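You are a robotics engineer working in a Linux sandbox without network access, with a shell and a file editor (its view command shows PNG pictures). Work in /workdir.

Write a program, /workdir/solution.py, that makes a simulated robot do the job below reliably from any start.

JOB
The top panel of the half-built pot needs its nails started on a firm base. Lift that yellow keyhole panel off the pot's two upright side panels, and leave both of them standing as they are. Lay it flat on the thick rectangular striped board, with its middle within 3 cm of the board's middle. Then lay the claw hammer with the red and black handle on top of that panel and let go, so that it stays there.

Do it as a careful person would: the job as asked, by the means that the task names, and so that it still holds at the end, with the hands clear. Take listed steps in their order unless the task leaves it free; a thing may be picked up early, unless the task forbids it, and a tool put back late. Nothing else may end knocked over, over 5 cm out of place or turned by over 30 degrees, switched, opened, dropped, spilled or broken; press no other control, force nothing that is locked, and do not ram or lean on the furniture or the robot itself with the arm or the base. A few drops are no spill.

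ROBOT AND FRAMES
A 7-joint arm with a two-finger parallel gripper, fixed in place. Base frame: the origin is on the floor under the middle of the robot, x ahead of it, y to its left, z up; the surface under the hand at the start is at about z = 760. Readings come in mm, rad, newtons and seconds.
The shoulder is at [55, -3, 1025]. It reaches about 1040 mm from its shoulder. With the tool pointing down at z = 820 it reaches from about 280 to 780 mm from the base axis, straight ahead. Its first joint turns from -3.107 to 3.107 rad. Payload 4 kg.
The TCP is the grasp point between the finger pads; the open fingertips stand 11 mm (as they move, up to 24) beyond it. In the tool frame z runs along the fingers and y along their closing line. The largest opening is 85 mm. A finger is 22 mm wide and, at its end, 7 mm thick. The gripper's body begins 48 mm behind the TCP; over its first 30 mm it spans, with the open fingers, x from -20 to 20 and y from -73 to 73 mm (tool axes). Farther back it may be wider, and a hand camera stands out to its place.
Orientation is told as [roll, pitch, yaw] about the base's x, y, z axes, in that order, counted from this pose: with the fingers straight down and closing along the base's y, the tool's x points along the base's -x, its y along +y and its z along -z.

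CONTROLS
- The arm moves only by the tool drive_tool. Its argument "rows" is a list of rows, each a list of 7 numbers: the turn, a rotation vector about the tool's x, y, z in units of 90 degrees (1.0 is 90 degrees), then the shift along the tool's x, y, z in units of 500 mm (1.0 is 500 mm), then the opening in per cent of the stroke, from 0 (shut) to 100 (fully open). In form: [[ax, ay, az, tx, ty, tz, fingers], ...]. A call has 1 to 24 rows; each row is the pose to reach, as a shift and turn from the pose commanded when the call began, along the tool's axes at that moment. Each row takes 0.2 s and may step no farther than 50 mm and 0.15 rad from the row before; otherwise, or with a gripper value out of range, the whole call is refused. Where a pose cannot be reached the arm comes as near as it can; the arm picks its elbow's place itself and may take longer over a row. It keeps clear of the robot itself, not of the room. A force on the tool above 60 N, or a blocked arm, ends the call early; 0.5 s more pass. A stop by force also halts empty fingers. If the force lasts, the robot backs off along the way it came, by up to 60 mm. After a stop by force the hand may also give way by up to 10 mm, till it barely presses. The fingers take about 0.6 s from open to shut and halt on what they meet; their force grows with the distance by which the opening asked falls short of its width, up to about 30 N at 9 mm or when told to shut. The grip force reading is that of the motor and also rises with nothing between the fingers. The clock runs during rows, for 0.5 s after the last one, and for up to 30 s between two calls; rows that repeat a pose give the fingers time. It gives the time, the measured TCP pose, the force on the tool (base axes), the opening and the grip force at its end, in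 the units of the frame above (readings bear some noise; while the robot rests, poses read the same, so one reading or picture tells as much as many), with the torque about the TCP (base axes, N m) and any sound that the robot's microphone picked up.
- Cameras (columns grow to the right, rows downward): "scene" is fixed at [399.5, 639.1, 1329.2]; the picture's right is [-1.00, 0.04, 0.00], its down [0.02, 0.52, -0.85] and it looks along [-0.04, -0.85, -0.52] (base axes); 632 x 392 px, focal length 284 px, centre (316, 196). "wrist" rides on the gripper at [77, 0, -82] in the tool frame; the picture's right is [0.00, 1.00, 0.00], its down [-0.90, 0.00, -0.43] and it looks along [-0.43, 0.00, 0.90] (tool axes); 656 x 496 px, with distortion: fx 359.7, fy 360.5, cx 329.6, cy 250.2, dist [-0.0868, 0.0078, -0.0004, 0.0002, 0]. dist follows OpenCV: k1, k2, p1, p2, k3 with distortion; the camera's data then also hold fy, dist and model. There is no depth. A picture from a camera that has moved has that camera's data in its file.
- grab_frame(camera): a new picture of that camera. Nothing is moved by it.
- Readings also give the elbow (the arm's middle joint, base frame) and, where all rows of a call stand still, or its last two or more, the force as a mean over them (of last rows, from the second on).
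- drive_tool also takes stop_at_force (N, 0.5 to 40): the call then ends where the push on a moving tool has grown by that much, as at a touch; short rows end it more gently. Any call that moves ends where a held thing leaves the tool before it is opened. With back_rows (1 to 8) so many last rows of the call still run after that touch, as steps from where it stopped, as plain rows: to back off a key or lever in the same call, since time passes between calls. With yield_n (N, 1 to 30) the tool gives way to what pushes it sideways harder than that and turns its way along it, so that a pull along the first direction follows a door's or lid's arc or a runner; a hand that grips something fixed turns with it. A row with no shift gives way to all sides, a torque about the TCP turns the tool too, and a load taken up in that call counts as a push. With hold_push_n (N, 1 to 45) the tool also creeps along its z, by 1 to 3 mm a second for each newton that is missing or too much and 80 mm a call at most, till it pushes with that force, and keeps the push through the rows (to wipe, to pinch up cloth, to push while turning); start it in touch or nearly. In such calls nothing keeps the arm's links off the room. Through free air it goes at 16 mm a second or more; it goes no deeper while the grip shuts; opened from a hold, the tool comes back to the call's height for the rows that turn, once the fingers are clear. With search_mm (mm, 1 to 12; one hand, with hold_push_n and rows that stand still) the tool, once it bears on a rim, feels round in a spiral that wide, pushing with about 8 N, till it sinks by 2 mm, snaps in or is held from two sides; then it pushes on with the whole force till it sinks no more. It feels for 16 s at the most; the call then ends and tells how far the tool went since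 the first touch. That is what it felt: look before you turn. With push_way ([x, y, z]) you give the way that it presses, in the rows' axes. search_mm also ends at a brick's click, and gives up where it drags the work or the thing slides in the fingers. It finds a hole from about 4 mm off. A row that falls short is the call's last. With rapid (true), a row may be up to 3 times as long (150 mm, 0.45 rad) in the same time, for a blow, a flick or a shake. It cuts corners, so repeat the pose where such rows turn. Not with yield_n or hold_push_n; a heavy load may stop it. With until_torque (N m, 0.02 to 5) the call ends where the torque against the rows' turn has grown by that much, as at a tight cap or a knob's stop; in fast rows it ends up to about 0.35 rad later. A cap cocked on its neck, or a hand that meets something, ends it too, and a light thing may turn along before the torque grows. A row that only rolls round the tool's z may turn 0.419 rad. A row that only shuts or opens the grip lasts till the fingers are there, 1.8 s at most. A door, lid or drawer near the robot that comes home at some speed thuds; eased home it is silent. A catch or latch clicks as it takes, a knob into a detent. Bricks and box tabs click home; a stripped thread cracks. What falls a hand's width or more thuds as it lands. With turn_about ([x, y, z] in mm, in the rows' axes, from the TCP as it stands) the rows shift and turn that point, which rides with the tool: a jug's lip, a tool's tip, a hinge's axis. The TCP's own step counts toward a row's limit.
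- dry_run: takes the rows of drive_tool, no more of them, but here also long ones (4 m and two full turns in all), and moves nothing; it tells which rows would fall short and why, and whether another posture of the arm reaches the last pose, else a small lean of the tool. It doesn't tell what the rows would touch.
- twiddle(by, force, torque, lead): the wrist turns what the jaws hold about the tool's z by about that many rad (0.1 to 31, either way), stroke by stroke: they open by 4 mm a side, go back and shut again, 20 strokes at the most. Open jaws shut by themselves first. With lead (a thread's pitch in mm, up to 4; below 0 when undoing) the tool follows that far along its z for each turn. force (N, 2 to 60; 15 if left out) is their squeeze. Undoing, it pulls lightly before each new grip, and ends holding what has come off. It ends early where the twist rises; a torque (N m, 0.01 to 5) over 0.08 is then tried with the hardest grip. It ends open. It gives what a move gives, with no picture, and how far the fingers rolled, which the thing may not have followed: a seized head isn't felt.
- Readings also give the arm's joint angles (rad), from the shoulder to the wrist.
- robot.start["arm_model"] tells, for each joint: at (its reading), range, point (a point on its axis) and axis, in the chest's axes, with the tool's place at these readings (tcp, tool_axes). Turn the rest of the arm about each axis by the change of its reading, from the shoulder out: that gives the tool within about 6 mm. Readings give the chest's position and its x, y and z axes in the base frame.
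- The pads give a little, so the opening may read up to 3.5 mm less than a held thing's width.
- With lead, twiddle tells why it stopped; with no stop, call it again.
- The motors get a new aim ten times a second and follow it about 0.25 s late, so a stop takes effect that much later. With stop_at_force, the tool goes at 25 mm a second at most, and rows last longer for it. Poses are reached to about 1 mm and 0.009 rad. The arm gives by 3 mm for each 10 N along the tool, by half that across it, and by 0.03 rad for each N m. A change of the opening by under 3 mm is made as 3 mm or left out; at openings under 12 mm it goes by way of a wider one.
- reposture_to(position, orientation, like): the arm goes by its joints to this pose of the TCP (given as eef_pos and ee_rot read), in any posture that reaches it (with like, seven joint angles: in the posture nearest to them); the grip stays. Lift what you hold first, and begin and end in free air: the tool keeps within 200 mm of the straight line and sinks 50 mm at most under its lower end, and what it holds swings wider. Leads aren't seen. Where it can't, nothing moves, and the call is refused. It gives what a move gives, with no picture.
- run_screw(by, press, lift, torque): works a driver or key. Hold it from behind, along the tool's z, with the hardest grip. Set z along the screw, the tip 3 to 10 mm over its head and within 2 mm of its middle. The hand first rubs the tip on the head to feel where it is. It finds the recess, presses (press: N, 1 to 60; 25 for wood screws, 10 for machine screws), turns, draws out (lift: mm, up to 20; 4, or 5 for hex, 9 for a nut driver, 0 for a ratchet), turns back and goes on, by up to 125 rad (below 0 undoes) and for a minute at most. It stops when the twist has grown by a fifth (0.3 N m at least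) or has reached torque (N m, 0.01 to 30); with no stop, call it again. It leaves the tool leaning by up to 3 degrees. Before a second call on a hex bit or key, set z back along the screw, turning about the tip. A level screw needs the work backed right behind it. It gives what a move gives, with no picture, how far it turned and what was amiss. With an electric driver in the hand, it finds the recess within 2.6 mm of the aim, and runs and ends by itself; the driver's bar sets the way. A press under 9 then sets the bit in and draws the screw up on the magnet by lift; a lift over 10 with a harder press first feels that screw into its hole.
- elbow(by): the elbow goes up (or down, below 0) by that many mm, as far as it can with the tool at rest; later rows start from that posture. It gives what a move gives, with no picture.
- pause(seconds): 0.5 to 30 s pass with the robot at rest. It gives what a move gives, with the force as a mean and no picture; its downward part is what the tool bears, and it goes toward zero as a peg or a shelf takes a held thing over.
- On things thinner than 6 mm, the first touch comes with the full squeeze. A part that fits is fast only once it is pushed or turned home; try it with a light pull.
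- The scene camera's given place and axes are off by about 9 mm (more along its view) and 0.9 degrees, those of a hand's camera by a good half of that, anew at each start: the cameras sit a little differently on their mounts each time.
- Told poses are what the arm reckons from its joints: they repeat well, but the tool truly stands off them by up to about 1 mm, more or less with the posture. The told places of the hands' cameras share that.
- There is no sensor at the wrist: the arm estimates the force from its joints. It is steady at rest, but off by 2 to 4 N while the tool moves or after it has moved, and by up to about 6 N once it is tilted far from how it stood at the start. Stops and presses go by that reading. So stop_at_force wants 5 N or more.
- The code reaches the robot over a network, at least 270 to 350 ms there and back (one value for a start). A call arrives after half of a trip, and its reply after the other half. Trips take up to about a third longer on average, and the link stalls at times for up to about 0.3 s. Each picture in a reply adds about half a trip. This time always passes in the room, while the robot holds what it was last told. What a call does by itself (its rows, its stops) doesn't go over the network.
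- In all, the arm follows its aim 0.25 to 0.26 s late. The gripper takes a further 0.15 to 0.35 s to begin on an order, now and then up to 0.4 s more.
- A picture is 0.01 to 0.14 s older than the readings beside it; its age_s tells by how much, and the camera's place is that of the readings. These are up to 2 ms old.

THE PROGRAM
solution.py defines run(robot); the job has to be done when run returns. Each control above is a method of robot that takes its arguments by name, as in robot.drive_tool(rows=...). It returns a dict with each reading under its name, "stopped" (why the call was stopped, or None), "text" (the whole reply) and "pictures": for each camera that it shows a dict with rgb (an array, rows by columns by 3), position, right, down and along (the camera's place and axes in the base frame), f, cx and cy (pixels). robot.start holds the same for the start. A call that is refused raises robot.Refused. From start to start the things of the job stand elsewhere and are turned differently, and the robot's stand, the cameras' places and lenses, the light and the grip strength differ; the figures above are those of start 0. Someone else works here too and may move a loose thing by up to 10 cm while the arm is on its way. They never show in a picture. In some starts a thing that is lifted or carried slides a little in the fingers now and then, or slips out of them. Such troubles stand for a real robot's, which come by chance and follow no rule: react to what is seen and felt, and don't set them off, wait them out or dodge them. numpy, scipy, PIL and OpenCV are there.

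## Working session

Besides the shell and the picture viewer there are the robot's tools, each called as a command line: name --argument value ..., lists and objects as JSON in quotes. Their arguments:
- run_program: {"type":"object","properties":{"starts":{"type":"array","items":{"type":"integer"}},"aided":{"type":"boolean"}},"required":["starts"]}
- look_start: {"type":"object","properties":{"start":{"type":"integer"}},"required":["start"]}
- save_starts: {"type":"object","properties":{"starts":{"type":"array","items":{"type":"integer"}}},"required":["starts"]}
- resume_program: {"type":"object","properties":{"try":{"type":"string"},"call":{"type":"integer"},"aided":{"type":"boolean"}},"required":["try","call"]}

Start 0 reads:
t: 0.0
eef_pos: [240.1, -289.7, 1108.1]
ee_rot: [0.002, 0.0, 0.0]
ft_force: [0.0, 0.0, 0.0]
moment: [0.0, 0.0, 0.0]
width: 85.1
grasp_force: 0.1
joint angles: [-1.018, 0.066, 0.002, 1.59, 0.0, 1.485, -2.122]
elbow: [70.1, -27.0, 1445.1]
chest position: [-0.1, 0.0, 1024.9]
chest axes: [[1.0, -0.0002, 0.0], [0.0002, 1.0, 0.0], [0.0, 0.0, 1.0]]
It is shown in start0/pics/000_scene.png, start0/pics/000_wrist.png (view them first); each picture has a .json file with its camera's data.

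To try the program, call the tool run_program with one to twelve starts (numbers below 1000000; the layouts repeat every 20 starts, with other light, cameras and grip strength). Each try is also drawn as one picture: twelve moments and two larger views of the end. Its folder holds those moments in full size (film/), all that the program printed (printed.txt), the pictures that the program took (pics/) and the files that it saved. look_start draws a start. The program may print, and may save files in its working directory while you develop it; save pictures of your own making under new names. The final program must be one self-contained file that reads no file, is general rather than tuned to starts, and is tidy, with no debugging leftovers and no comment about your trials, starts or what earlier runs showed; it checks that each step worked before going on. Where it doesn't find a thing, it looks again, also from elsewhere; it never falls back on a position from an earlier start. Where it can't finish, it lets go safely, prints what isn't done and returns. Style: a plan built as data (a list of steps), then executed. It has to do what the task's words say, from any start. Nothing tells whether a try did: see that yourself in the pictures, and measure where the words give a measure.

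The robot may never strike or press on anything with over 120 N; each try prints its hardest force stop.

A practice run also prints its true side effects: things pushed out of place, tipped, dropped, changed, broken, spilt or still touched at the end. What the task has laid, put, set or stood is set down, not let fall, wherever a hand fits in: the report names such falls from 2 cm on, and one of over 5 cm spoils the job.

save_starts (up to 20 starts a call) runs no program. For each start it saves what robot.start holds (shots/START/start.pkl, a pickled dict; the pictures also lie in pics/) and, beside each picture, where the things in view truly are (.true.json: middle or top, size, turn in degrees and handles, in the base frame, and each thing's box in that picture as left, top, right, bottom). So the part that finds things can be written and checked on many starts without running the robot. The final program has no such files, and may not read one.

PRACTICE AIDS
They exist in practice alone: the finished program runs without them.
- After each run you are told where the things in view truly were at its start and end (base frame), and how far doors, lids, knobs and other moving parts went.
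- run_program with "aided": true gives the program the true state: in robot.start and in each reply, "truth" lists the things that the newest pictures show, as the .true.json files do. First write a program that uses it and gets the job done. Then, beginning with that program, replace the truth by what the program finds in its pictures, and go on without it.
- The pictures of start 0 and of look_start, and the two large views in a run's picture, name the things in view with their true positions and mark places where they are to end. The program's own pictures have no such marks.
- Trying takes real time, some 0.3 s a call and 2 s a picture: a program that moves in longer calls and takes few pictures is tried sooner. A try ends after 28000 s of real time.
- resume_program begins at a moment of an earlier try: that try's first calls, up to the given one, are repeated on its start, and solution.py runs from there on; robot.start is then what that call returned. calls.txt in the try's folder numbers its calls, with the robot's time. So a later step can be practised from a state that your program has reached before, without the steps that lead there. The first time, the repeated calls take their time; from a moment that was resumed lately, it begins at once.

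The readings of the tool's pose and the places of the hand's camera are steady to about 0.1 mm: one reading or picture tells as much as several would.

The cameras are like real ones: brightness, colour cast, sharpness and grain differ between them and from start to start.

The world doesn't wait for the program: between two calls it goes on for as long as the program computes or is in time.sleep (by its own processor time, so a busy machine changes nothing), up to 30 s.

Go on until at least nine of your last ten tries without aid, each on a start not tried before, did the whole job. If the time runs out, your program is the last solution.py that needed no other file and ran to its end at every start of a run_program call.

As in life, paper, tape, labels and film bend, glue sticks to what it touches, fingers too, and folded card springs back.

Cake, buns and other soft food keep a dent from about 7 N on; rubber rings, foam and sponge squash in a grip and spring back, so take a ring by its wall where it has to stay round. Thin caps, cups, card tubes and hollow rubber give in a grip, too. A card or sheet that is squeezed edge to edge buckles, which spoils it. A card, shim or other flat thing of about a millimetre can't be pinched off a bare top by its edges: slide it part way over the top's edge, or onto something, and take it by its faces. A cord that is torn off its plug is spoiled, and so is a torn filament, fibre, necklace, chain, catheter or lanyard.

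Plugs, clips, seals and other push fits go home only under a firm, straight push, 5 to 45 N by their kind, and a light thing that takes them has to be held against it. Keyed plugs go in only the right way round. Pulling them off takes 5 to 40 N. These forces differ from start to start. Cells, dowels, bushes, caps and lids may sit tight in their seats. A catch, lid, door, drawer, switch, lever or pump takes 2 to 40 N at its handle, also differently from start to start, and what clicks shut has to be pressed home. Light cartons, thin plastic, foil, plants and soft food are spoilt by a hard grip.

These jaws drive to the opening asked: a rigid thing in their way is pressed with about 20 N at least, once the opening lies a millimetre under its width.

```bash
cd /workdir; ls -laR . | head -50; cat start0/pics/*.json; nproc; free -g; python3 -c "import cv2, scipy, numpy, sys; print(sys.version, cv2.__version__, scipy.__version__, numpy.__version__)"; pip list 2>/dev/null
```

```text
.:
total 16
drwxr-xr-x  4 agent agent 4096 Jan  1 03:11 .
drwxr-xr-x 22 root  root  4096 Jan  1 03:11 ..
drwxr-xr-x  2 agent agent 4096 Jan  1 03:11 pics
drwxr-xr-x  3 agent agent 4096 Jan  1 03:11 start0

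./pics:
total 8
drwxr-xr-x 2 agent agent 4096 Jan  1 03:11 .
drwxr-xr-x 4 agent agent 4096 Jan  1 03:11 ..

./start0:
total 12
drwxr-xr-x 3 agent agent 4096 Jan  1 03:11 .
drwxr-xr-x 4 agent agent 4096 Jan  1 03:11 ..
drwxr-xr-x 2 agent agent 4096 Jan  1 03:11 pics

./start0/pics:
total 804
drwxr-xr-x 2 agent agent   4096 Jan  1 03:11 .
drwxr-xr-x 3 agent agent   4096 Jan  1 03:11 ..
-rw-r--r-- 1 agent agent    195 Jan  1  1970 000_scene.json
-rw-r--r-- 1 agent agent 424526 Jan  1  1970 000_scene.png
-rw-r--r-- 1 agent agent    270 Jan  1  1970 000_wrist.json
-rw-r--r-- 1 agent agent 379012 Jan  1  1970 000_wrist.png
{"position": [399.5, 639.1, 1329.2], "right": [-0.999, 0.0439, 0.0], "down": [0.0228, 0.5191, -0.8544], "along": [-0.0375, -0.8536, -0.5196], "f": 283.7, "cx": 316.0, "cy": 196.0, "age_s": 0.107}{"position": [163.2, -290.2, 1189.1], "right": [0.0, 1.0, 0.0014], "down": [0.9024, -0.0005, 0.4309], "along": [0.4309, 0.0012, -0.9024], "f": 359.7, "cx": 329.6, "cy": 250.2, "fy": 360.5, "dist": [-0.0868, 0.0078, -0.0004, 0.0002, 0], "model": "radial", "age_s": 0.089}2
               total        used        free      shared  buff/cache   available
Mem:               3           0           3           0           0           3
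Swap:              0           0           0
3.13.15 (main, Aug  5 2026, 12:25:43) [GCC 15.3.0] 4.12.0 1.16.1 2.3.5
```

View /workdir/start0/pics/000_scene.png

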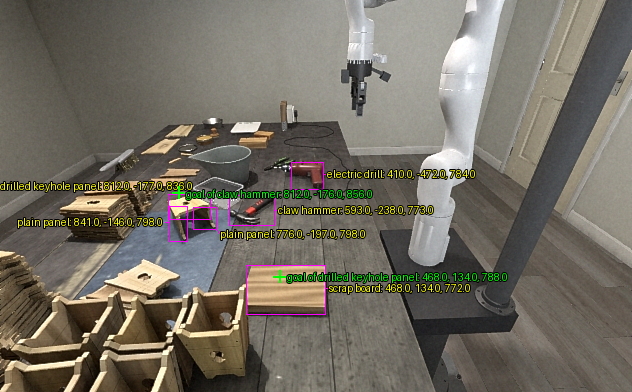

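View /workdir/start0/pics/000_wrist.png

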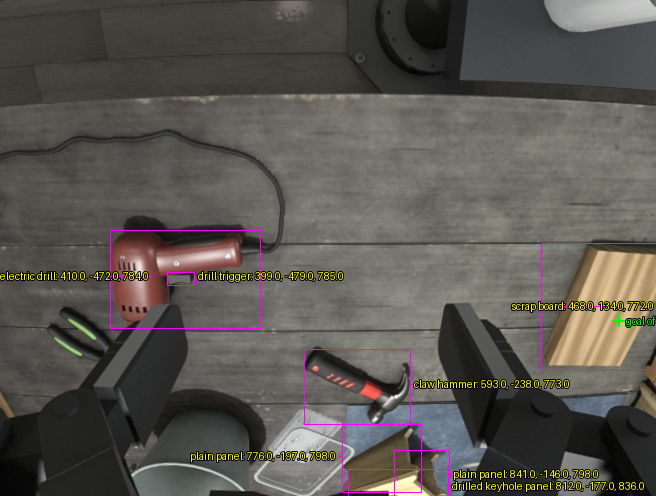

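save_starts --starts '[0,1,2,3,4,5,6,7,8,9,10,11,12,13,14,15,16,17,18,19]'

```text
shots/0: start.pkl, pics/000_scene.true.json, pics/000_wrist.true.json
shots/1: start.pkl, pics/000_scene.true.json, pics/000_wrist.true.json
shots/2: start.pkl, pics/000_scene.true.json, pics/000_wrist.true.json
shots/3: start.pkl, pics/000_scene.true.json, pics/000_wrist.true.json
shots/4: start.pkl, pics/000_scene.true.json, pics/000_wrist.true.json
shots/5: start.pkl, pics/000_scene.true.json, pics/000_wrist.true.json
shots/6: start.pkl, pics/000_scene.true.json, pics/000_wrist.true.json
shots/7: start.pkl, pics/000_scene.true.json, pics/000_wrist.true.json
shots/8: start.pkl, pics/000_scene.true.json, pics/000_wrist.true.json
shots/9: start.pkl, pics/000_scene.true.json, pics/000_wrist.true.json
shots/10: start.pkl, pics/000_scene.true.json, pics/000_wrist.true.json
shots/11: start.pkl, pics/000_scene.true.json, pics/000_wrist.true.json
shots/12: start.pkl, pics/000_scene.true.json, pics/000_wrist.true.json
shots/13: start.pkl, pics/000_scene.true.json, pics/000_wrist.true.json
shots/14: start.pkl, pics/000_scene.true.json, pics/000_wrist.true.json
shots/15: start.pkl, pics/000_scene.true.json, pics/000_wrist.true.json
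shots/16: start.pkl, pics/000_scene.true.json, pics/000_wrist.true.json
shots/17: start.pkl, pics/000_scene.true.json, pics/000_wrist.true.json
shots/18: start.pkl, pics/000_scene.true.json, pics/000_wrist.true.json
shots/19: start.pkl, pics/000_scene.true.json, pics/000_wrist.true.json
```

```bash
cd /workdir; ls -R shots/0; cat shots/0/pics/*.true.json; python3 -c "
import pickle
d=pickle.load(open('shots/0/start.pkl','rb'))
for k,v in d.items():
    if k=='pictures':
        for c,p in v.items():
            print(c,{a:(b if a!='rgb' else b.shape) for a,b in p.items()})
    else: print(k,':',v)
"
```

```text
shots/0:
pics
start.pkl

shots/0/pics:
000_scene.json
000_scene.png
000_scene.true.json
000_wrist.json
000_wrist.png
000_wrist.true.json
{"time_s": 0.0, "things": [{"name": "drilled keyhole panel", "centre": [812.0, -177.0, 836.0], "size": [106.0, 160.0, 10.0], "yaw": 38.0, "tilt": 10, "foot_top_z": [818.0, 855.0], "box": [168, 194, 210, 219]}, {"name": "scrap board", "centre": [468.0, 134.0, 772.0], "size": [130.0, 200.0, 25.0], "yaw": -94.0, "tilt": 0, "foot_top_z": [760.0, 785.0], "box": [246, 265, 325, 314]}, {"name": "claw hammer", "centre": [593.0, -238.0, 773.0], "size": [173.0, 115.0, 26.0], "yaw": -123.0, "tilt": 3, "foot_top_z": [757.0, 790.0], "box": [229, 195, 274, 225]}, {"name": "plain panel", "centre": [841.0, -146.0, 798.0], "size": [83.0, 160.0, 10.0], "yaw": 123.0, "tilt": 90, "foot_top_z": [750.0, 846.0], "box": [169, 206, 187, 241]}, {"name": "plain panel", "centre": [776.0, -197.0, 798.0], "size": [83.0, 160.0, 10.0], "yaw": 133.0, "tilt": 90, "foot_top_z": [750.0, 846.0], "box": [193, 207, 216, 229]}, {"name": "drill trigger", "centre": [399.0, -479.0, 785.0], "handles": [[405.0, -479.0, 785.0]], "moves": "slides", "axis": [-0.99, 0.13, -0.01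], "now": -0.0, "shut_open": [0.0, 8.0]}, {"name": "electric drill", "centre": [410.0, -472.0, 784.0], "size": [155.0, 60.0, 185.0], "yaw": -8.0, "tilt": 84, "foot_top_z": [744.0, 824.0], "box": [291, 162, 323, 189]}]}{"time_s": 0.0, "things": [{"name": "drilled keyhole panel", "centre": [812.0, -177.0, 836.0], "size": [106.0, 160.0, 10.0], "yaw": 38.0, "tilt": 10, "foot_top_z": [818.0, 855.0], "box": [348, 469, 448, 510]}, {"name": "scrap board", "centre": [468.0, 134.0, 772.0], "size": [130.0, 200.0, 25.0], "yaw": -94.0, "tilt": 0, "foot_top_z": [760.0, 785.0], "box": [541, 243, 675, 369]}, {"name": "claw hammer", "centre": [593.0, -238.0, 773.0], "size": [173.0, 115.0, 26.0], "yaw": -123.0, "tilt": 3, "foot_top_z": [757.0, 790.0], "box": [304, 349, 410, 424]}, {"name": "plain panel", "centre": [841.0, -146.0, 798.0], "size": [83.0, 160.0, 10.0], "yaw": 123.0, "tilt": 90, "foot_top_z": [750.0, 846.0], "box": [394, 450, 449, 498]}, {"name": "plain panel", "centre": [776.0, -197.0, 798.0], "size": [83.0, 160.0, 10.0], "yaw": 133.0, "tilt": 90, "foot_top_z": [750.0, 846.0], "box": [342, 424, 421, 492]}, {"name": "drill trigger", "centre": [399.0, -479.0, 785.0], "handles": [[405.0, -479.0, 785.0]], "moves": "slides", "axis": [-0.99, 0.13, -0.01], "now": -0.0, "shut_open": [0.0, 8.0], "box": [167, 272, 194, 285]}, {"name": "electric drill", "centre": [410.0, -472.0, 784.0], "size": [155.0, 60.0, 185.0], "yaw": -8.0, "tilt": 84, "foot_top_z": [744.0, 824.0], "box": [110, 230, 260, 328]}]}stopped : None
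text : t: 0.0
eef_pos: [240.1, -289.7, 1108.1]
ee_rot: [0.002, 0.0, 0.0]
ft_force: [0.0, 0.0, 0.0]
moment: [0.0, 0.0, 0.0]
width: 85.1
grasp_force: 0.1
joint angles: [-1.018, 0.066, 0.002, 1.59, 0.0, 1.485, -2.122]
elbow: [70.1, -27.0, 1445.1]
chest position: [-0.1, 0.0, 1024.9]
chest axes: [[1.0, -0.0002, 0.0], [0.0002, 1.0, 0.0], [0.0, 0.0, 1.0]]
t : 0.0
eef_pos : [240.1, -289.7, 1108.1]
ee_rot : [0.002, 0.0, 0.0]
ft_force : [0.0, 0.0, 0.0]
moment : [0.0, 0.0, 0.0]
width : 85.1
grasp_force : 0.1
joint angles : [-1.018, 0.066, 0.002, 1.59, 0.0, 1.485, -2.122]
elbow : [70.1, -27.0, 1445.1]
chest position : [-0.1, 0.0, 1024.9]
chest axes : [[1.0, -0.0002, 0.0], [0.0002, 1.0, 0.0], [0.0, 0.0, 1.0]]
scene {'position': array([ 399.5,  639.1, 1329.2]), 'right': array([-0.999 ,  0.0439,  0.    ]), 'down': array([ 0.0228,  0.5191, -0.8544]), 'along': array([-0.0375, -0.8536, -0.5196]), 'f': 283.7, 'cx': 316.0, 'cy': 196.0, 'age_s': 0.107, 'rgb': (392, 632, 3)}
wrist {'position': array([ 163.2, -290.2, 1189.1]), 'right': array([0.    , 1.    , 0.0014]), 'down': array([ 9.024e-01, -5.000e-04,  4.309e-01]), 'along': array([ 0.4309,  0.0012, -0.9024]), 'f': 359.7, 'cx': 329.6, 'cy': 250.2, 'fy': 360.5, 'dist': array([-0.0868,  0.0078, -0.0004,  0.0002,  0.    ]), 'model': 'radial', 'age_s': 0.089, 'rgb': (496, 656, 3)}
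arm_model : {'at': [-1.01718, 0.06632, 0.00209, 1.59052, -0.0007, 1.48562, -2.1218], 'range': [[-3.05433, 3.05433], [-2.19911, 2.19911], [-3.05433, 3.05433], [0.03491, 2.53073], [-3.05433, 3.05433], [-2.04204, 2.04204], [-3.05433, 3.05433]], 'point': [[60.0, 0.0, -128.4], [55.4, -2.8, 0.0], [57.3, -18.0, 209.9], [70.1, -26.6, 419.8], [184.4, -200.1, 401.9], [239.8, -289.9, 392.8], [239.9, -289.6, 225.4]], 'axis': [[0.0, 0.0, 1.0], [0.8506, 0.5258, 0.0], [-0.0349, 0.0564, -0.9978], [0.8517, 0.524, -0.0001], [-0.5221, 0.8486, 0.0859], [0.8517, 0.524, 0.0005], [0.0001, -0.001, 1.0]], 'slides': [False, False, False, False, False, False, False], 'tcp': [239.9, -289.5, 83.3], 'tool_axes': [[-1.0, -0.0005, 0.0001], [-0.0005, 1.0, 0.001], [-0.0001, 0.001, -1.0]]}
```

```bash
cd /workdir; cat > tools_list.py <<'E'
import pickle,json,sys,numpy as np
for s in range(20):
    d=pickle.load(open(f'shots/{s}/start.pkl','rb'))
    t={}
    for c in('scene','wrist'):
        for i,x in enumerate(json.load(open(f'shots/{s}/pics/000_{c}.true.json'))['things']):
            t[(x['name'],tuple(x['centre']))]=x
    print(s,d['eef_pos'],d['ee_rot'],d['chest position'],d['pictures']['scene']['position'],d['pictures']['scene']['f'],d['pictures']['scene']['rgb'].shape,d['pictures']['wrist']['f'],d['pictures']['wrist']['rgb'].shape)
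    for k,x in sorted(t.items()):
        if 'size' in x: print('    ',x['name'],x['centre'],x['size'],x['yaw'],x['tilt'],x['foot_top_z'], 'r=%.0f'%np.hypot(*x['centre'][:2]))
E
python3 tools_list.py
python3 -c "
from PIL import Image
for c in ('scene','wrist'):
  for g in range(0,20,6):
    ims=[Image.open(f'shots/{s}/pics/000_{c}.png') for s in range(g,min(g+6,20))]
    w,h=ims[0].size
    o=Image.new('RGB',(w*3,h*2))
    for i,m in enumerate(ims): o.paste(m,((i%3)*w,(i//3)*h))
    o.save(f'pics/m_{c}_{g}.png')
"
```

```text
0 [240.1, -289.7, 1108.1] [0.002, 0.0, 0.0] [-0.1, 0.0, 1024.9] [ 399.5  639.1 1329.2] 283.7 (392, 632, 3) 359.7 (496, 656, 3)
     claw hammer [593.0, -238.0, 773.0] [173.0, 115.0, 26.0] -123.0 3 [757.0, 790.0] r=639
     drilled keyhole panel [812.0, -177.0, 836.0] [106.0, 160.0, 10.0] 38.0 10 [818.0, 855.0] r=831
     electric drill [410.0, -472.0, 784.0] [155.0, 60.0, 185.0] -8.0 84 [744.0, 824.0] r=625
     plain panel [776.0, -197.0, 798.0] [83.0, 160.0, 10.0] 133.0 90 [750.0, 846.0] r=801
     plain panel [841.0, -146.0, 798.0] [83.0, 160.0, 10.0] 123.0 90 [750.0, 846.0] r=854
     scrap board [468.0, 134.0, 772.0] [130.0, 200.0, 25.0] -94.0 0 [760.0, 785.0] r=487
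1 [426.8, 186.9, 1005.1] [0.0, -0.002, 0.0] [-0.0, 0.0, 1024.9] [ 224.4 -491.3 1487.5] 270.7 (392, 632, 3) 359.7 (496, 656, 3)
     claw hammer [593.0, -288.0, 773.0] [173.0, 115.0, 26.0] -123.0 3 [757.0, 790.0] r=659
     drilled keyhole panel [812.0, -227.0, 836.0] [106.0, 160.0, 10.0] 38.0 10 [818.0, 855.0] r=843
     plain panel [776.0, -247.0, 798.0] [83.0, 160.0, 10.0] 133.0 90 [750.0, 846.0] r=814
     plain panel [841.0, -196.0, 798.0] [83.0, 160.0, 10.0] 123.0 90 [750.0, 846.0] r=864
     scrap board [510.0, -35.0, 772.0] [130.0, 200.0, 25.0] 22.0 0 [760.0, 785.0] r=511
     wooden pot [572.0, 253.0, 841.0] [95.0, 98.0, 163.0] -88.0 0 [760.0, 923.0] r=625
     wooden pot [664.0, 372.0, 841.0] [99.0, 102.0, 163.0] -88.0 0 [760.0, 923.0] r=761
     wooden pot [665.0, 475.0, 841.0] [99.0, 102.0, 163.0] 2.0 0 [760.0, 923.0] r=817
     wooden pot [673.0, 268.0, 842.0] [99.0, 103.0, 163.0] -89.0 0 [760.0, 923.0] r=724
     wooden pot [787.0, 381.0, 842.0] [102.0, 106.0, 163.0] -85.0 0 [760.0, 923.0] r=874
     wooden pot [810.0, 264.0, 841.0] [104.0, 108.0, 163.0] -86.0 0 [760.0, 923.0] r=852
2 [415.3, -230.2, 1081.2] [0.0, -0.002, 0.002] [0.0, 0.1, 1024.9] [  60.7  647.6 1489.3] 234.0 (392, 632, 3) 359.7 (496, 656, 3)
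     claw hammer [593.0, -238.0, 773.0] [173.0, 115.0, 26.0] -123.0 3 [757.0, 790.0] r=639
     drilled keyhole panel [812.0, -177.0, 836.0] [106.0, 160.0, 10.0] 38.0 10 [818.0, 855.0] r=831
     electric drill [410.0, -472.0, 784.0] [155.0, 60.0, 185.0] -8.0 84 [744.0, 824.0] r=625
     plain panel [776.0, -197.0, 798.0] [83.0, 160.0, 10.0] 133.0 90 [750.0, 846.0] r=801
     plain panel [841.0, -146.0, 798.0] [83.0, 160.0, 10.0] 123.0 90 [750.0, 846.0] r=854
     scrap board [455.0, 35.0, 772.0] [130.0, 200.0, 25.0] 114.0 0 [760.0, 785.0] r=456
3 [460.1, -11.7, 1018.5] [0.0, -0.002, -0.002] [0.2, -0.1, 1025.0] [  59.1  498.9 1326.9] 271.3 (392, 632, 3) 359.7 (496, 656, 3)
     claw hammer [643.0, -188.0, 773.0] [173.0, 115.0, 26.0] -123.0 3 [757.0, 790.0] r=670
     drilled keyhole panel [862.0, -127.0, 836.0] [106.0, 160.0, 10.0] 38.0 10 [818.0, 855.0] r=871
     plain panel [826.0, -147.0, 798.0] [83.0, 160.0, 10.0] 133.0 90 [750.0, 846.0] r=839
     plain panel [891.0, -96.0, 798.0] [83.0, 160.0, 10.0] 123.0 90 [750.0, 846.0] r=896
     scrap board [579.0, 54.0, 772.0] [130.0, 200.0, 25.0] 163.0 0 [760.0, 785.0] r=582
     wooden pot [622.0, 353.0, 841.0] [95.0, 98.0, 163.0] -88.0 0 [760.0, 923.0] r=715
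4 [481.8, 143.4, 1006.7] [0.0, -0.002, -0.002] [-0.1, -0.0, 1024.8] [ 223.2  638.9 1330.2] 317.2 (392, 632, 3) 359.7 (496, 656, 3)
     claw hammer [643.0, -38.0, 773.0] [173.0, 115.0, 26.0] -123.0 3 [757.0, 790.0] r=644
     drilled keyhole panel [862.0, 23.0, 836.0] [106.0, 160.0, 10.0] 38.0 10 [818.0, 855.0] r=862
     plain panel [826.0, 3.0, 798.0] [83.0, 160.0, 10.0] 133.0 90 [750.0, 846.0] r=826
     plain panel [891.0, 54.0, 798.0] [83.0, 160.0, 10.0] 123.0 90 [750.0, 846.0] r=893
     scrap board [569.0, 188.0, 772.0] [130.0, 200.0, 25.0] -70.0 0 [760.0, 785.0] r=599
     wooden pot [622.0, 503.0, 841.0] [95.0, 98.0, 163.0] -88.0 0 [760.0, 923.0] r=800
5 [276.2, -368.3, 1071.4] [-0.002, 0.0, -0.002] [-0.0, 0.2, 1024.7] [  49.2  489.4 1328.7] 229.1 (392, 632, 3) 359.7 (496, 656, 3)
     claw hammer [593.0, -238.0, 773.0] [173.0, 115.0, 26.0] -123.0 3 [757.0, 790.0] r=639
     drilled keyhole panel [812.0, -177.0, 836.0] [106.0, 160.0, 10.0] 38.0 10 [818.0, 855.0] r=831
     electric drill [410.0, -472.0, 784.0] [155.0, 60.0, 185.0] -8.0 84 [744.0, 824.0] r=625
     plain panel [776.0, -197.0, 798.0] [83.0, 160.0, 10.0] 133.0 90 [750.0, 846.0] r=801
     plain panel [841.0, -146.0, 798.0] [83.0, 160.0, 10.0] 123.0 90 [750.0, 846.0] r=854
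     scrap board [448.0, 100.0, 772.0] [130.0, 200.0, 25.0] 104.0 0 [760.0, 785.0] r=459
6 [297.0, -365.2, 1054.7] [0.0, -0.004, 0.0] [0.1, -0.1, 1024.8] [ 405.3  640.3 1329.4] 238.3 (392, 632, 3) 359.7 (496, 656, 3)
     claw hammer [643.0, -288.0, 773.0] [173.0, 115.0, 26.0] -123.0 3 [757.0, 790.0] r=705
     drilled keyhole panel [862.0, -227.0, 836.0] [106.0, 160.0, 10.0] 38.0 10 [818.0, 855.0] r=891
     electric drill [460.0, -522.0, 784.0] [155.0, 60.0, 185.0] -8.0 84 [744.0, 824.0] r=696
     plain panel [826.0, -247.0, 798.0] [83.0, 160.0, 10.0] 133.0 90 [750.0, 846.0] r=862
     plain panel [891.0, -196.0, 798.0] [83.0, 160.0, 10.0] 123.0 90 [750.0, 846.0] r=912
     scrap board [598.0, -106.0, 772.0] [130.0, 200.0, 25.0] 91.0 0 [760.0, 785.0] r=607
7 [441.7, -128.3, 1040.2] [-0.002, 0.0, 0.0] [0.1, -0.1, 1024.7] [  60.6 -496.4 1329.7] 318.6 (392, 632, 3) 359.7 (496, 656, 3)
     claw hammer [643.0, -338.0, 773.0] [173.0, 115.0, 26.0] -123.0 3 [757.0, 790.0] r=726
     drilled keyhole panel [862.0, -277.0, 836.0] [106.0, 160.0, 10.0] 38.0 10 [818.0, 855.0] r=905
     plain panel [826.0, -297.0, 798.0] [83.0, 160.0, 10.0] 133.0 90 [750.0, 846.0] r=878
     plain panel [891.0, -246.0, 798.0] [83.0, 160.0, 10.0] 123.0 90 [750.0, 846.0] r=924
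     scrap board [568.0, 45.0, 772.0] [130.0, 200.0, 25.0] 72.0 0 [760.0, 785.0] r=570
     wooden pot [622.0, 203.0, 841.0] [95.0, 98.0, 163.0] -88.0 0 [760.0, 923.0] r=654
8 [454.4, 70.7, 1093.3] [0.0, 0.0, 0.0] [-0.2, -0.2, 1024.8] [ 229.8  642.1 1333.3] 278.8 (392, 632, 3) 359.7 (496, 656, 3)
     claw hammer [593.0, -388.0, 773.0] [173.0, 115.0, 26.0] -123.0 3 [757.0, 790.0] r=709
     drilled keyhole panel [812.0, -327.0, 836.0] [106.0, 160.0, 10.0] 38.0 10 [818.0, 855.0] r=875
     plain panel [776.0, -347.0, 798.0] [83.0, 160.0, 10.0] 133.0 90 [750.0, 846.0] r=850
     plain panel [841.0, -296.0, 798.0] [83.0, 160.0, 10.0] 123.0 90 [750.0, 846.0] r=892
     scrap board [501.0, -171.0, 772.0] [130.0, 200.0, 25.0] 115.0 0 [760.0, 785.0] r=529
     wooden pot [572.0, 153.0, 841.0] [95.0, 98.0, 163.0] -88.0 0 [760.0, 923.0] r=592
     wooden pot [664.0, 272.0, 841.0] [99.0, 102.0, 163.0] -88.0 0 [760.0, 923.0] r=718
     wooden pot [665.0, 375.0, 841.0] [99.0, 102.0, 163.0] 2.0 0 [760.0, 923.0] r=763
     wooden pot [673.0, 168.0, 842.0] [99.0, 103.0, 163.0] -89.0 0 [760.0, 923.0] r=694
     wooden pot [810.0, 164.0, 841.0] [104.0, 108.0, 163.0] -86.0 0 [760.0, 923.0] r=826
9 [457.3, -52.3, 1059.3] [0.0, -0.002, -0.002] [0.0, 0.0, 1024.8] [  54.5  491.3 1487.6] 286.2 (392, 632, 3) 359.7 (496, 656, 3)
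     claw hammer [643.0, -188.0, 773.0] [173.0, 115.0, 26.0] -123.0 3 [757.0, 790.0] r=670
     drilled keyhole panel [862.0, -127.0, 836.0] [106.0, 160.0, 10.0] 38.0 10 [818.0, 855.0] r=871
     plain panel [826.0, -147.0, 798.0] [83.0, 160.0, 10.0] 133.0 90 [750.0, 846.0] r=839
     plain panel [891.0, -96.0, 798.0] [83.0, 160.0, 10.0] 123.0 90 [750.0, 846.0] r=896
     scrap board [485.0, 16.0, 772.0] [130.0, 200.0, 25.0] 80.0 0 [760.0, 785.0] r=485
10 [467.5, -10.3, 1101.1] [0.0, -0.004, -0.002] [-0.1, 0.1, 1024.7] [ 229.2 -495.3 1328.1] 321.1 (392, 632, 3) 359.7 (496, 656, 3)
     claw hammer [643.0, -388.0, 773.0] [173.0, 115.0, 26.0] -123.0 3 [757.0, 790.0] r=751
     drilled keyhole panel [862.0, -327.0, 836.0] [106.0, 160.0, 10.0] 38.0 10 [818.0, 855.0] r=922
     plain panel [826.0, -347.0, 798.0] [83.0, 160.0, 10.0] 133.0 90 [750.0, 846.0] r=896
     plain panel [891.0, -296.0, 798.0] [83.0, 160.0, 10.0] 123.0 90 [750.0, 846.0] r=939
     scrap board [532.0, -119.0, 772.0] [130.0, 200.0, 25.0] 116.0 0 [760.0, 785.0] r=545
     wooden pot [622.0, 153.0, 841.0] [95.0, 98.0, 163.0] -88.0 0 [760.0, 923.0] r=641
     wooden pot [723.0, 168.0, 842.0] [99.0, 103.0, 163.0] -89.0 0 [760.0, 923.0] r=742
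11 [366.1, -305.6, 1088.1] [-0.002, 0.002, 0.0] [-0.1, 0.2, 1024.8] [ 401.4  638.3 1330.6] 283.3 (392, 632, 3) 359.7 (496, 656, 3)
     claw hammer [593.0, -288.0, 773.0] [173.0, 115.0, 26.0] -123.0 3 [757.0, 790.0] r=659
     drilled keyhole panel [812.0, -227.0, 836.0] [106.0, 160.0, 10.0] 38.0 10 [818.0, 855.0] r=843
     electric drill [410.0, -522.0, 784.0] [155.0, 60.0, 185.0] -8.0 84 [744.0, 824.0] r=664
     plain panel [776.0, -247.0, 798.0] [83.0, 160.0, 10.0] 133.0 90 [750.0, 846.0] r=814
     plain panel [841.0, -196.0, 798.0] [83.0, 160.0, 10.0] 123.0 90 [750.0, 846.0] r=864
     scrap board [546.0, 84.0, 772.0] [130.0, 200.0, 25.0] -79.0 0 [760.0, 785.0] r=552
12 [-17.7, -456.9, 1049.2] [0.0, 0.0, 0.0] [-0.2, -0.1, 1024.8] [ 403.3  489.  1490.1] 325.6 (392, 632, 3) 359.7 (496, 656, 3)
     claw hammer [180.0, -729.0, 773.0] [173.0, 115.0, 26.0] -168.0 3 [757.0, 790.0] r=751
     drilled keyhole panel [379.0, -841.0, 836.0] [106.0, 160.0, 10.0] -7.0 10 [818.0, 855.0] r=922
     electric drill [-114.0, -765.0, 784.0] [155.0, 60.0, 185.0] -53.0 84 [744.0, 824.0] r=773
     plain panel [339.0, -829.0, 798.0] [83.0, 160.0, 10.0] 88.0 90 [750.0, 846.0] r=896
     plain panel [421.0, -839.0, 798.0] [83.0, 160.0, 10.0] 78.0 90 [750.0, 846.0] r=939
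     scrap board [280.0, -440.0, 772.0] [130.0, 200.0, 25.0] -60.0 0 [760.0, 785.0] r=522
13 [273.3, 369.8, 1082.5] [0.0, 0.0, 0.0] [0.2, -0.0, 1025.0] [  56.4  645.  1325.9] 271.1 (392, 632, 3) 359.7 (496, 656, 3)
     claw hammer [593.0, 212.0, 773.0] [173.0, 115.0, 26.0] -123.0 3 [757.0, 790.0] r=630
     drilled keyhole panel [812.0, 273.0, 836.0] [106.0, 160.0, 10.0] 38.0 10 [818.0, 855.0] r=857
     plain panel [776.0, 253.0, 798.0] [83.0, 160.0, 10.0] 133.0 90 [750.0, 846.0] r=816
     plain panel [841.0, 304.0, 798.0] [83.0, 160.0, 10.0] 123.0 90 [750.0, 846.0] r=894
     scrap board [533.0, 449.0, 772.0] [130.0, 200.0, 25.0] 153.0 0 [760.0, 785.0] r=697
14 [508.3, -193.0, 1023.7] [0.0, -0.002, 0.0] [-0.1, -0.1, 1024.7] [  60.4 -500.9 1488.3] 269.3 (392, 632, 3) 359.7 (496, 656, 3)
     claw hammer [593.0, -388.0, 773.0] [173.0, 115.0, 26.0] -123.0 3 [757.0, 790.0] r=709
     clear tub [748.0, -478.0, 789.0] [113.0, 168.0, 58.0] -121.0 0 [760.0, 818.0] r=888
     drilled keyhole panel [812.0, -327.0, 836.0] [106.0, 160.0, 10.0] 38.0 10 [818.0, 855.0] r=875
     drilled keyhole panel [821.0, -39.0, 799.0] [106.0, 160.0, 10.0] -118.0 10 [778.0, 819.0] r=822
     drilled keyhole panel [843.0, -12.0, 793.0] [106.0, 160.0, 10.0] -109.0 10 [773.0, 812.0] r=843
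     plain panel [776.0, -347.0, 798.0] [83.0, 160.0, 10.0] 133.0 90 [750.0, 846.0] r=850
     plain panel [841.0, -296.0, 798.0] [83.0, 160.0, 10.0] 123.0 90 [750.0, 846.0] r=892
     rubber mat [828.0, -144.0, 761.0] [519.0, 326.0, 3.0] -90.0 0 [760.0, 763.0] r=840
     scrap board [468.0, -35.0, 772.0] [130.0, 200.0, 25.0] -91.0 0 [760.0, 785.0] r=469
     wooden pot [572.0, 153.0, 841.0] [95.0, 98.0, 163.0] -88.0 0 [760.0, 923.0] r=592
     wooden pot [673.0, 168.0, 842.0] [99.0, 103.0, 163.0] -89.0 0 [760.0, 923.0] r=694
15 [284.5, -361.0, 1078.5] [0.0, 0.0, 0.0] [-0.1, -0.0, 1024.7] [  57.8  491.4 1330.5] 324.6 (392, 632, 3) 359.7 (496, 656, 3)
     claw hammer [593.0, -238.0, 773.0] [173.0, 115.0, 26.0] -123.0 3 [757.0, 790.0] r=639
     drilled keyhole panel [812.0, -177.0, 836.0] [106.0, 160.0, 10.0] 38.0 10 [818.0, 855.0] r=831
     electric drill [410.0, -472.0, 784.0] [155.0, 60.0, 185.0] -8.0 84 [744.0, 824.0] r=625
     plain panel [776.0, -197.0, 798.0] [83.0, 160.0, 10.0] 133.0 90 [750.0, 846.0] r=801
     plain panel [841.0, -146.0, 798.0] [83.0, 160.0, 10.0] 123.0 90 [750.0, 846.0] r=854
     scrap board [540.0, 22.0, 772.0] [130.0, 200.0, 25.0] 27.0 0 [760.0, 785.0] r=540
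16 [413.0, 338.9, 1079.3] [0.002, -0.002, 0.0] [-0.3, -0.2, 1024.7] [ 400.6  638.9 1329.5] 285.6 (392, 632, 3) 359.7 (496, 656, 3)
     claw hammer [643.0, -138.0, 773.0] [173.0, 115.0, 26.0] -123.0 3 [757.0, 790.0] r=658
     drilled keyhole panel [862.0, -77.0, 836.0] [106.0, 160.0, 10.0] 38.0 10 [818.0, 855.0] r=865
     plain panel [826.0, -97.0, 798.0] [83.0, 160.0, 10.0] 133.0 90 [750.0, 846.0] r=832
     plain panel [891.0, -46.0, 798.0] [83.0, 160.0, 10.0] 123.0 90 [750.0, 846.0] r=892
     scrap board [599.0, 107.0, 772.0] [130.0, 200.0, 25.0] -162.0 0 [760.0, 785.0] r=608
     wooden pot [622.0, 403.0, 841.0] [95.0, 98.0, 163.0] -88.0 0 [760.0, 923.0] r=741
     wooden pot [714.0, 522.0, 841.0] [99.0, 102.0, 163.0] -88.0 0 [760.0, 923.0] r=884
     wooden pot [723.0, 418.0, 842.0] [99.0, 103.0, 163.0] -89.0 0 [760.0, 923.0] r=835
17 [412.9, -201.9, 1109.3] [0.0, 0.0, 0.0] [0.2, 0.2, 1024.7] [  57.5 -491.6 1329.8] 242.6 (392, 632, 3) 359.7 (496, 656, 3)
     claw hammer [643.0, -338.0, 773.0] [173.0, 115.0, 26.0] -123.0 3 [757.0, 790.0] r=726
     drilled keyhole panel [862.0, -277.0, 836.0] [106.0, 160.0, 10.0] 38.0 10 [818.0, 855.0] r=905
     plain panel [826.0, -297.0, 798.0] [83.0, 160.0, 10.0] 133.0 90 [750.0, 846.0] r=878
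     plain panel [891.0, -246.0, 798.0] [83.0, 160.0, 10.0] 123.0 90 [750.0, 846.0] r=924
     scrap board [578.0, -27.0, 772.0] [130.0, 200.0, 25.0] 80.0 0 [760.0, 785.0] r=579
18 [525.0, 140.0, 1088.2] [0.0, -0.002, 0.0] [-0.1, 0.3, 1024.9] [ 222.5 -639.4 1329.1] 270.8 (392, 632, 3) 359.7 (496, 656, 3)
     claw hammer [643.0, -238.0, 773.0] [173.0, 115.0, 26.0] -123.0 3 [757.0, 790.0] r=686
     drilled keyhole panel [862.0, -177.0, 836.0] [106.0, 160.0, 10.0] 38.0 10 [818.0, 855.0] r=880
     plain panel [826.0, -197.0, 798.0] [83.0, 160.0, 10.0] 133.0 90 [750.0, 846.0] r=849
     plain panel [891.0, -146.0, 798.0] [83.0, 160.0, 10.0] 123.0 90 [750.0, 846.0] r=903
     scrap board [560.0, 51.0, 772.0] [130.0, 200.0, 25.0] 11.0 0 [760.0, 785.0] r=562
     wooden pot [622.0, 303.0, 841.0] [95.0, 98.0, 163.0] -88.0 0 [760.0, 923.0] r=692
     wooden pot [714.0, 422.0, 841.0] [99.0, 102.0, 163.0] -88.0 0 [760.0, 923.0] r=829
     wooden pot [723.0, 318.0, 842.0] [99.0, 103.0, 163.0] -89.0 0 [760.0, 923.0] r=790
     wooden pot [860.0, 314.0, 841.0] [104.0, 108.0, 163.0] -86.0 0 [760.0, 923.0] r=916
19 [423.2, -177.3, 1101.0] [-0.002, 0.002, 0.0] [0.2, 0.0, 1024.8] [ 220.8  637.8 1332.1] 238.0 (392, 632, 3) 359.7 (496, 656, 3)
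     claw hammer [427.0, -481.0, 773.0] [173.0, 115.0, 26.0] -168.0 3 [757.0, 790.0] r=643
     drilled keyhole panel [626.0, -593.0, 836.0] [106.0, 160.0, 10.0] -7.0 10 [818.0, 855.0] r=862
     plain panel [586.0, -581.0, 798.0] [83.0, 160.0, 10.0] 88.0 90 [750.0, 846.0] r=825
     plain panel [668.0, -592.0, 798.0] [83.0, 160.0, 10.0] 78.0 90 [750.0, 846.0] r=893
     scrap board [651.0, -198.0, 772.0] [130.0, 200.0, 25.0] 36.0 0 [760.0, 785.0] r=680
```

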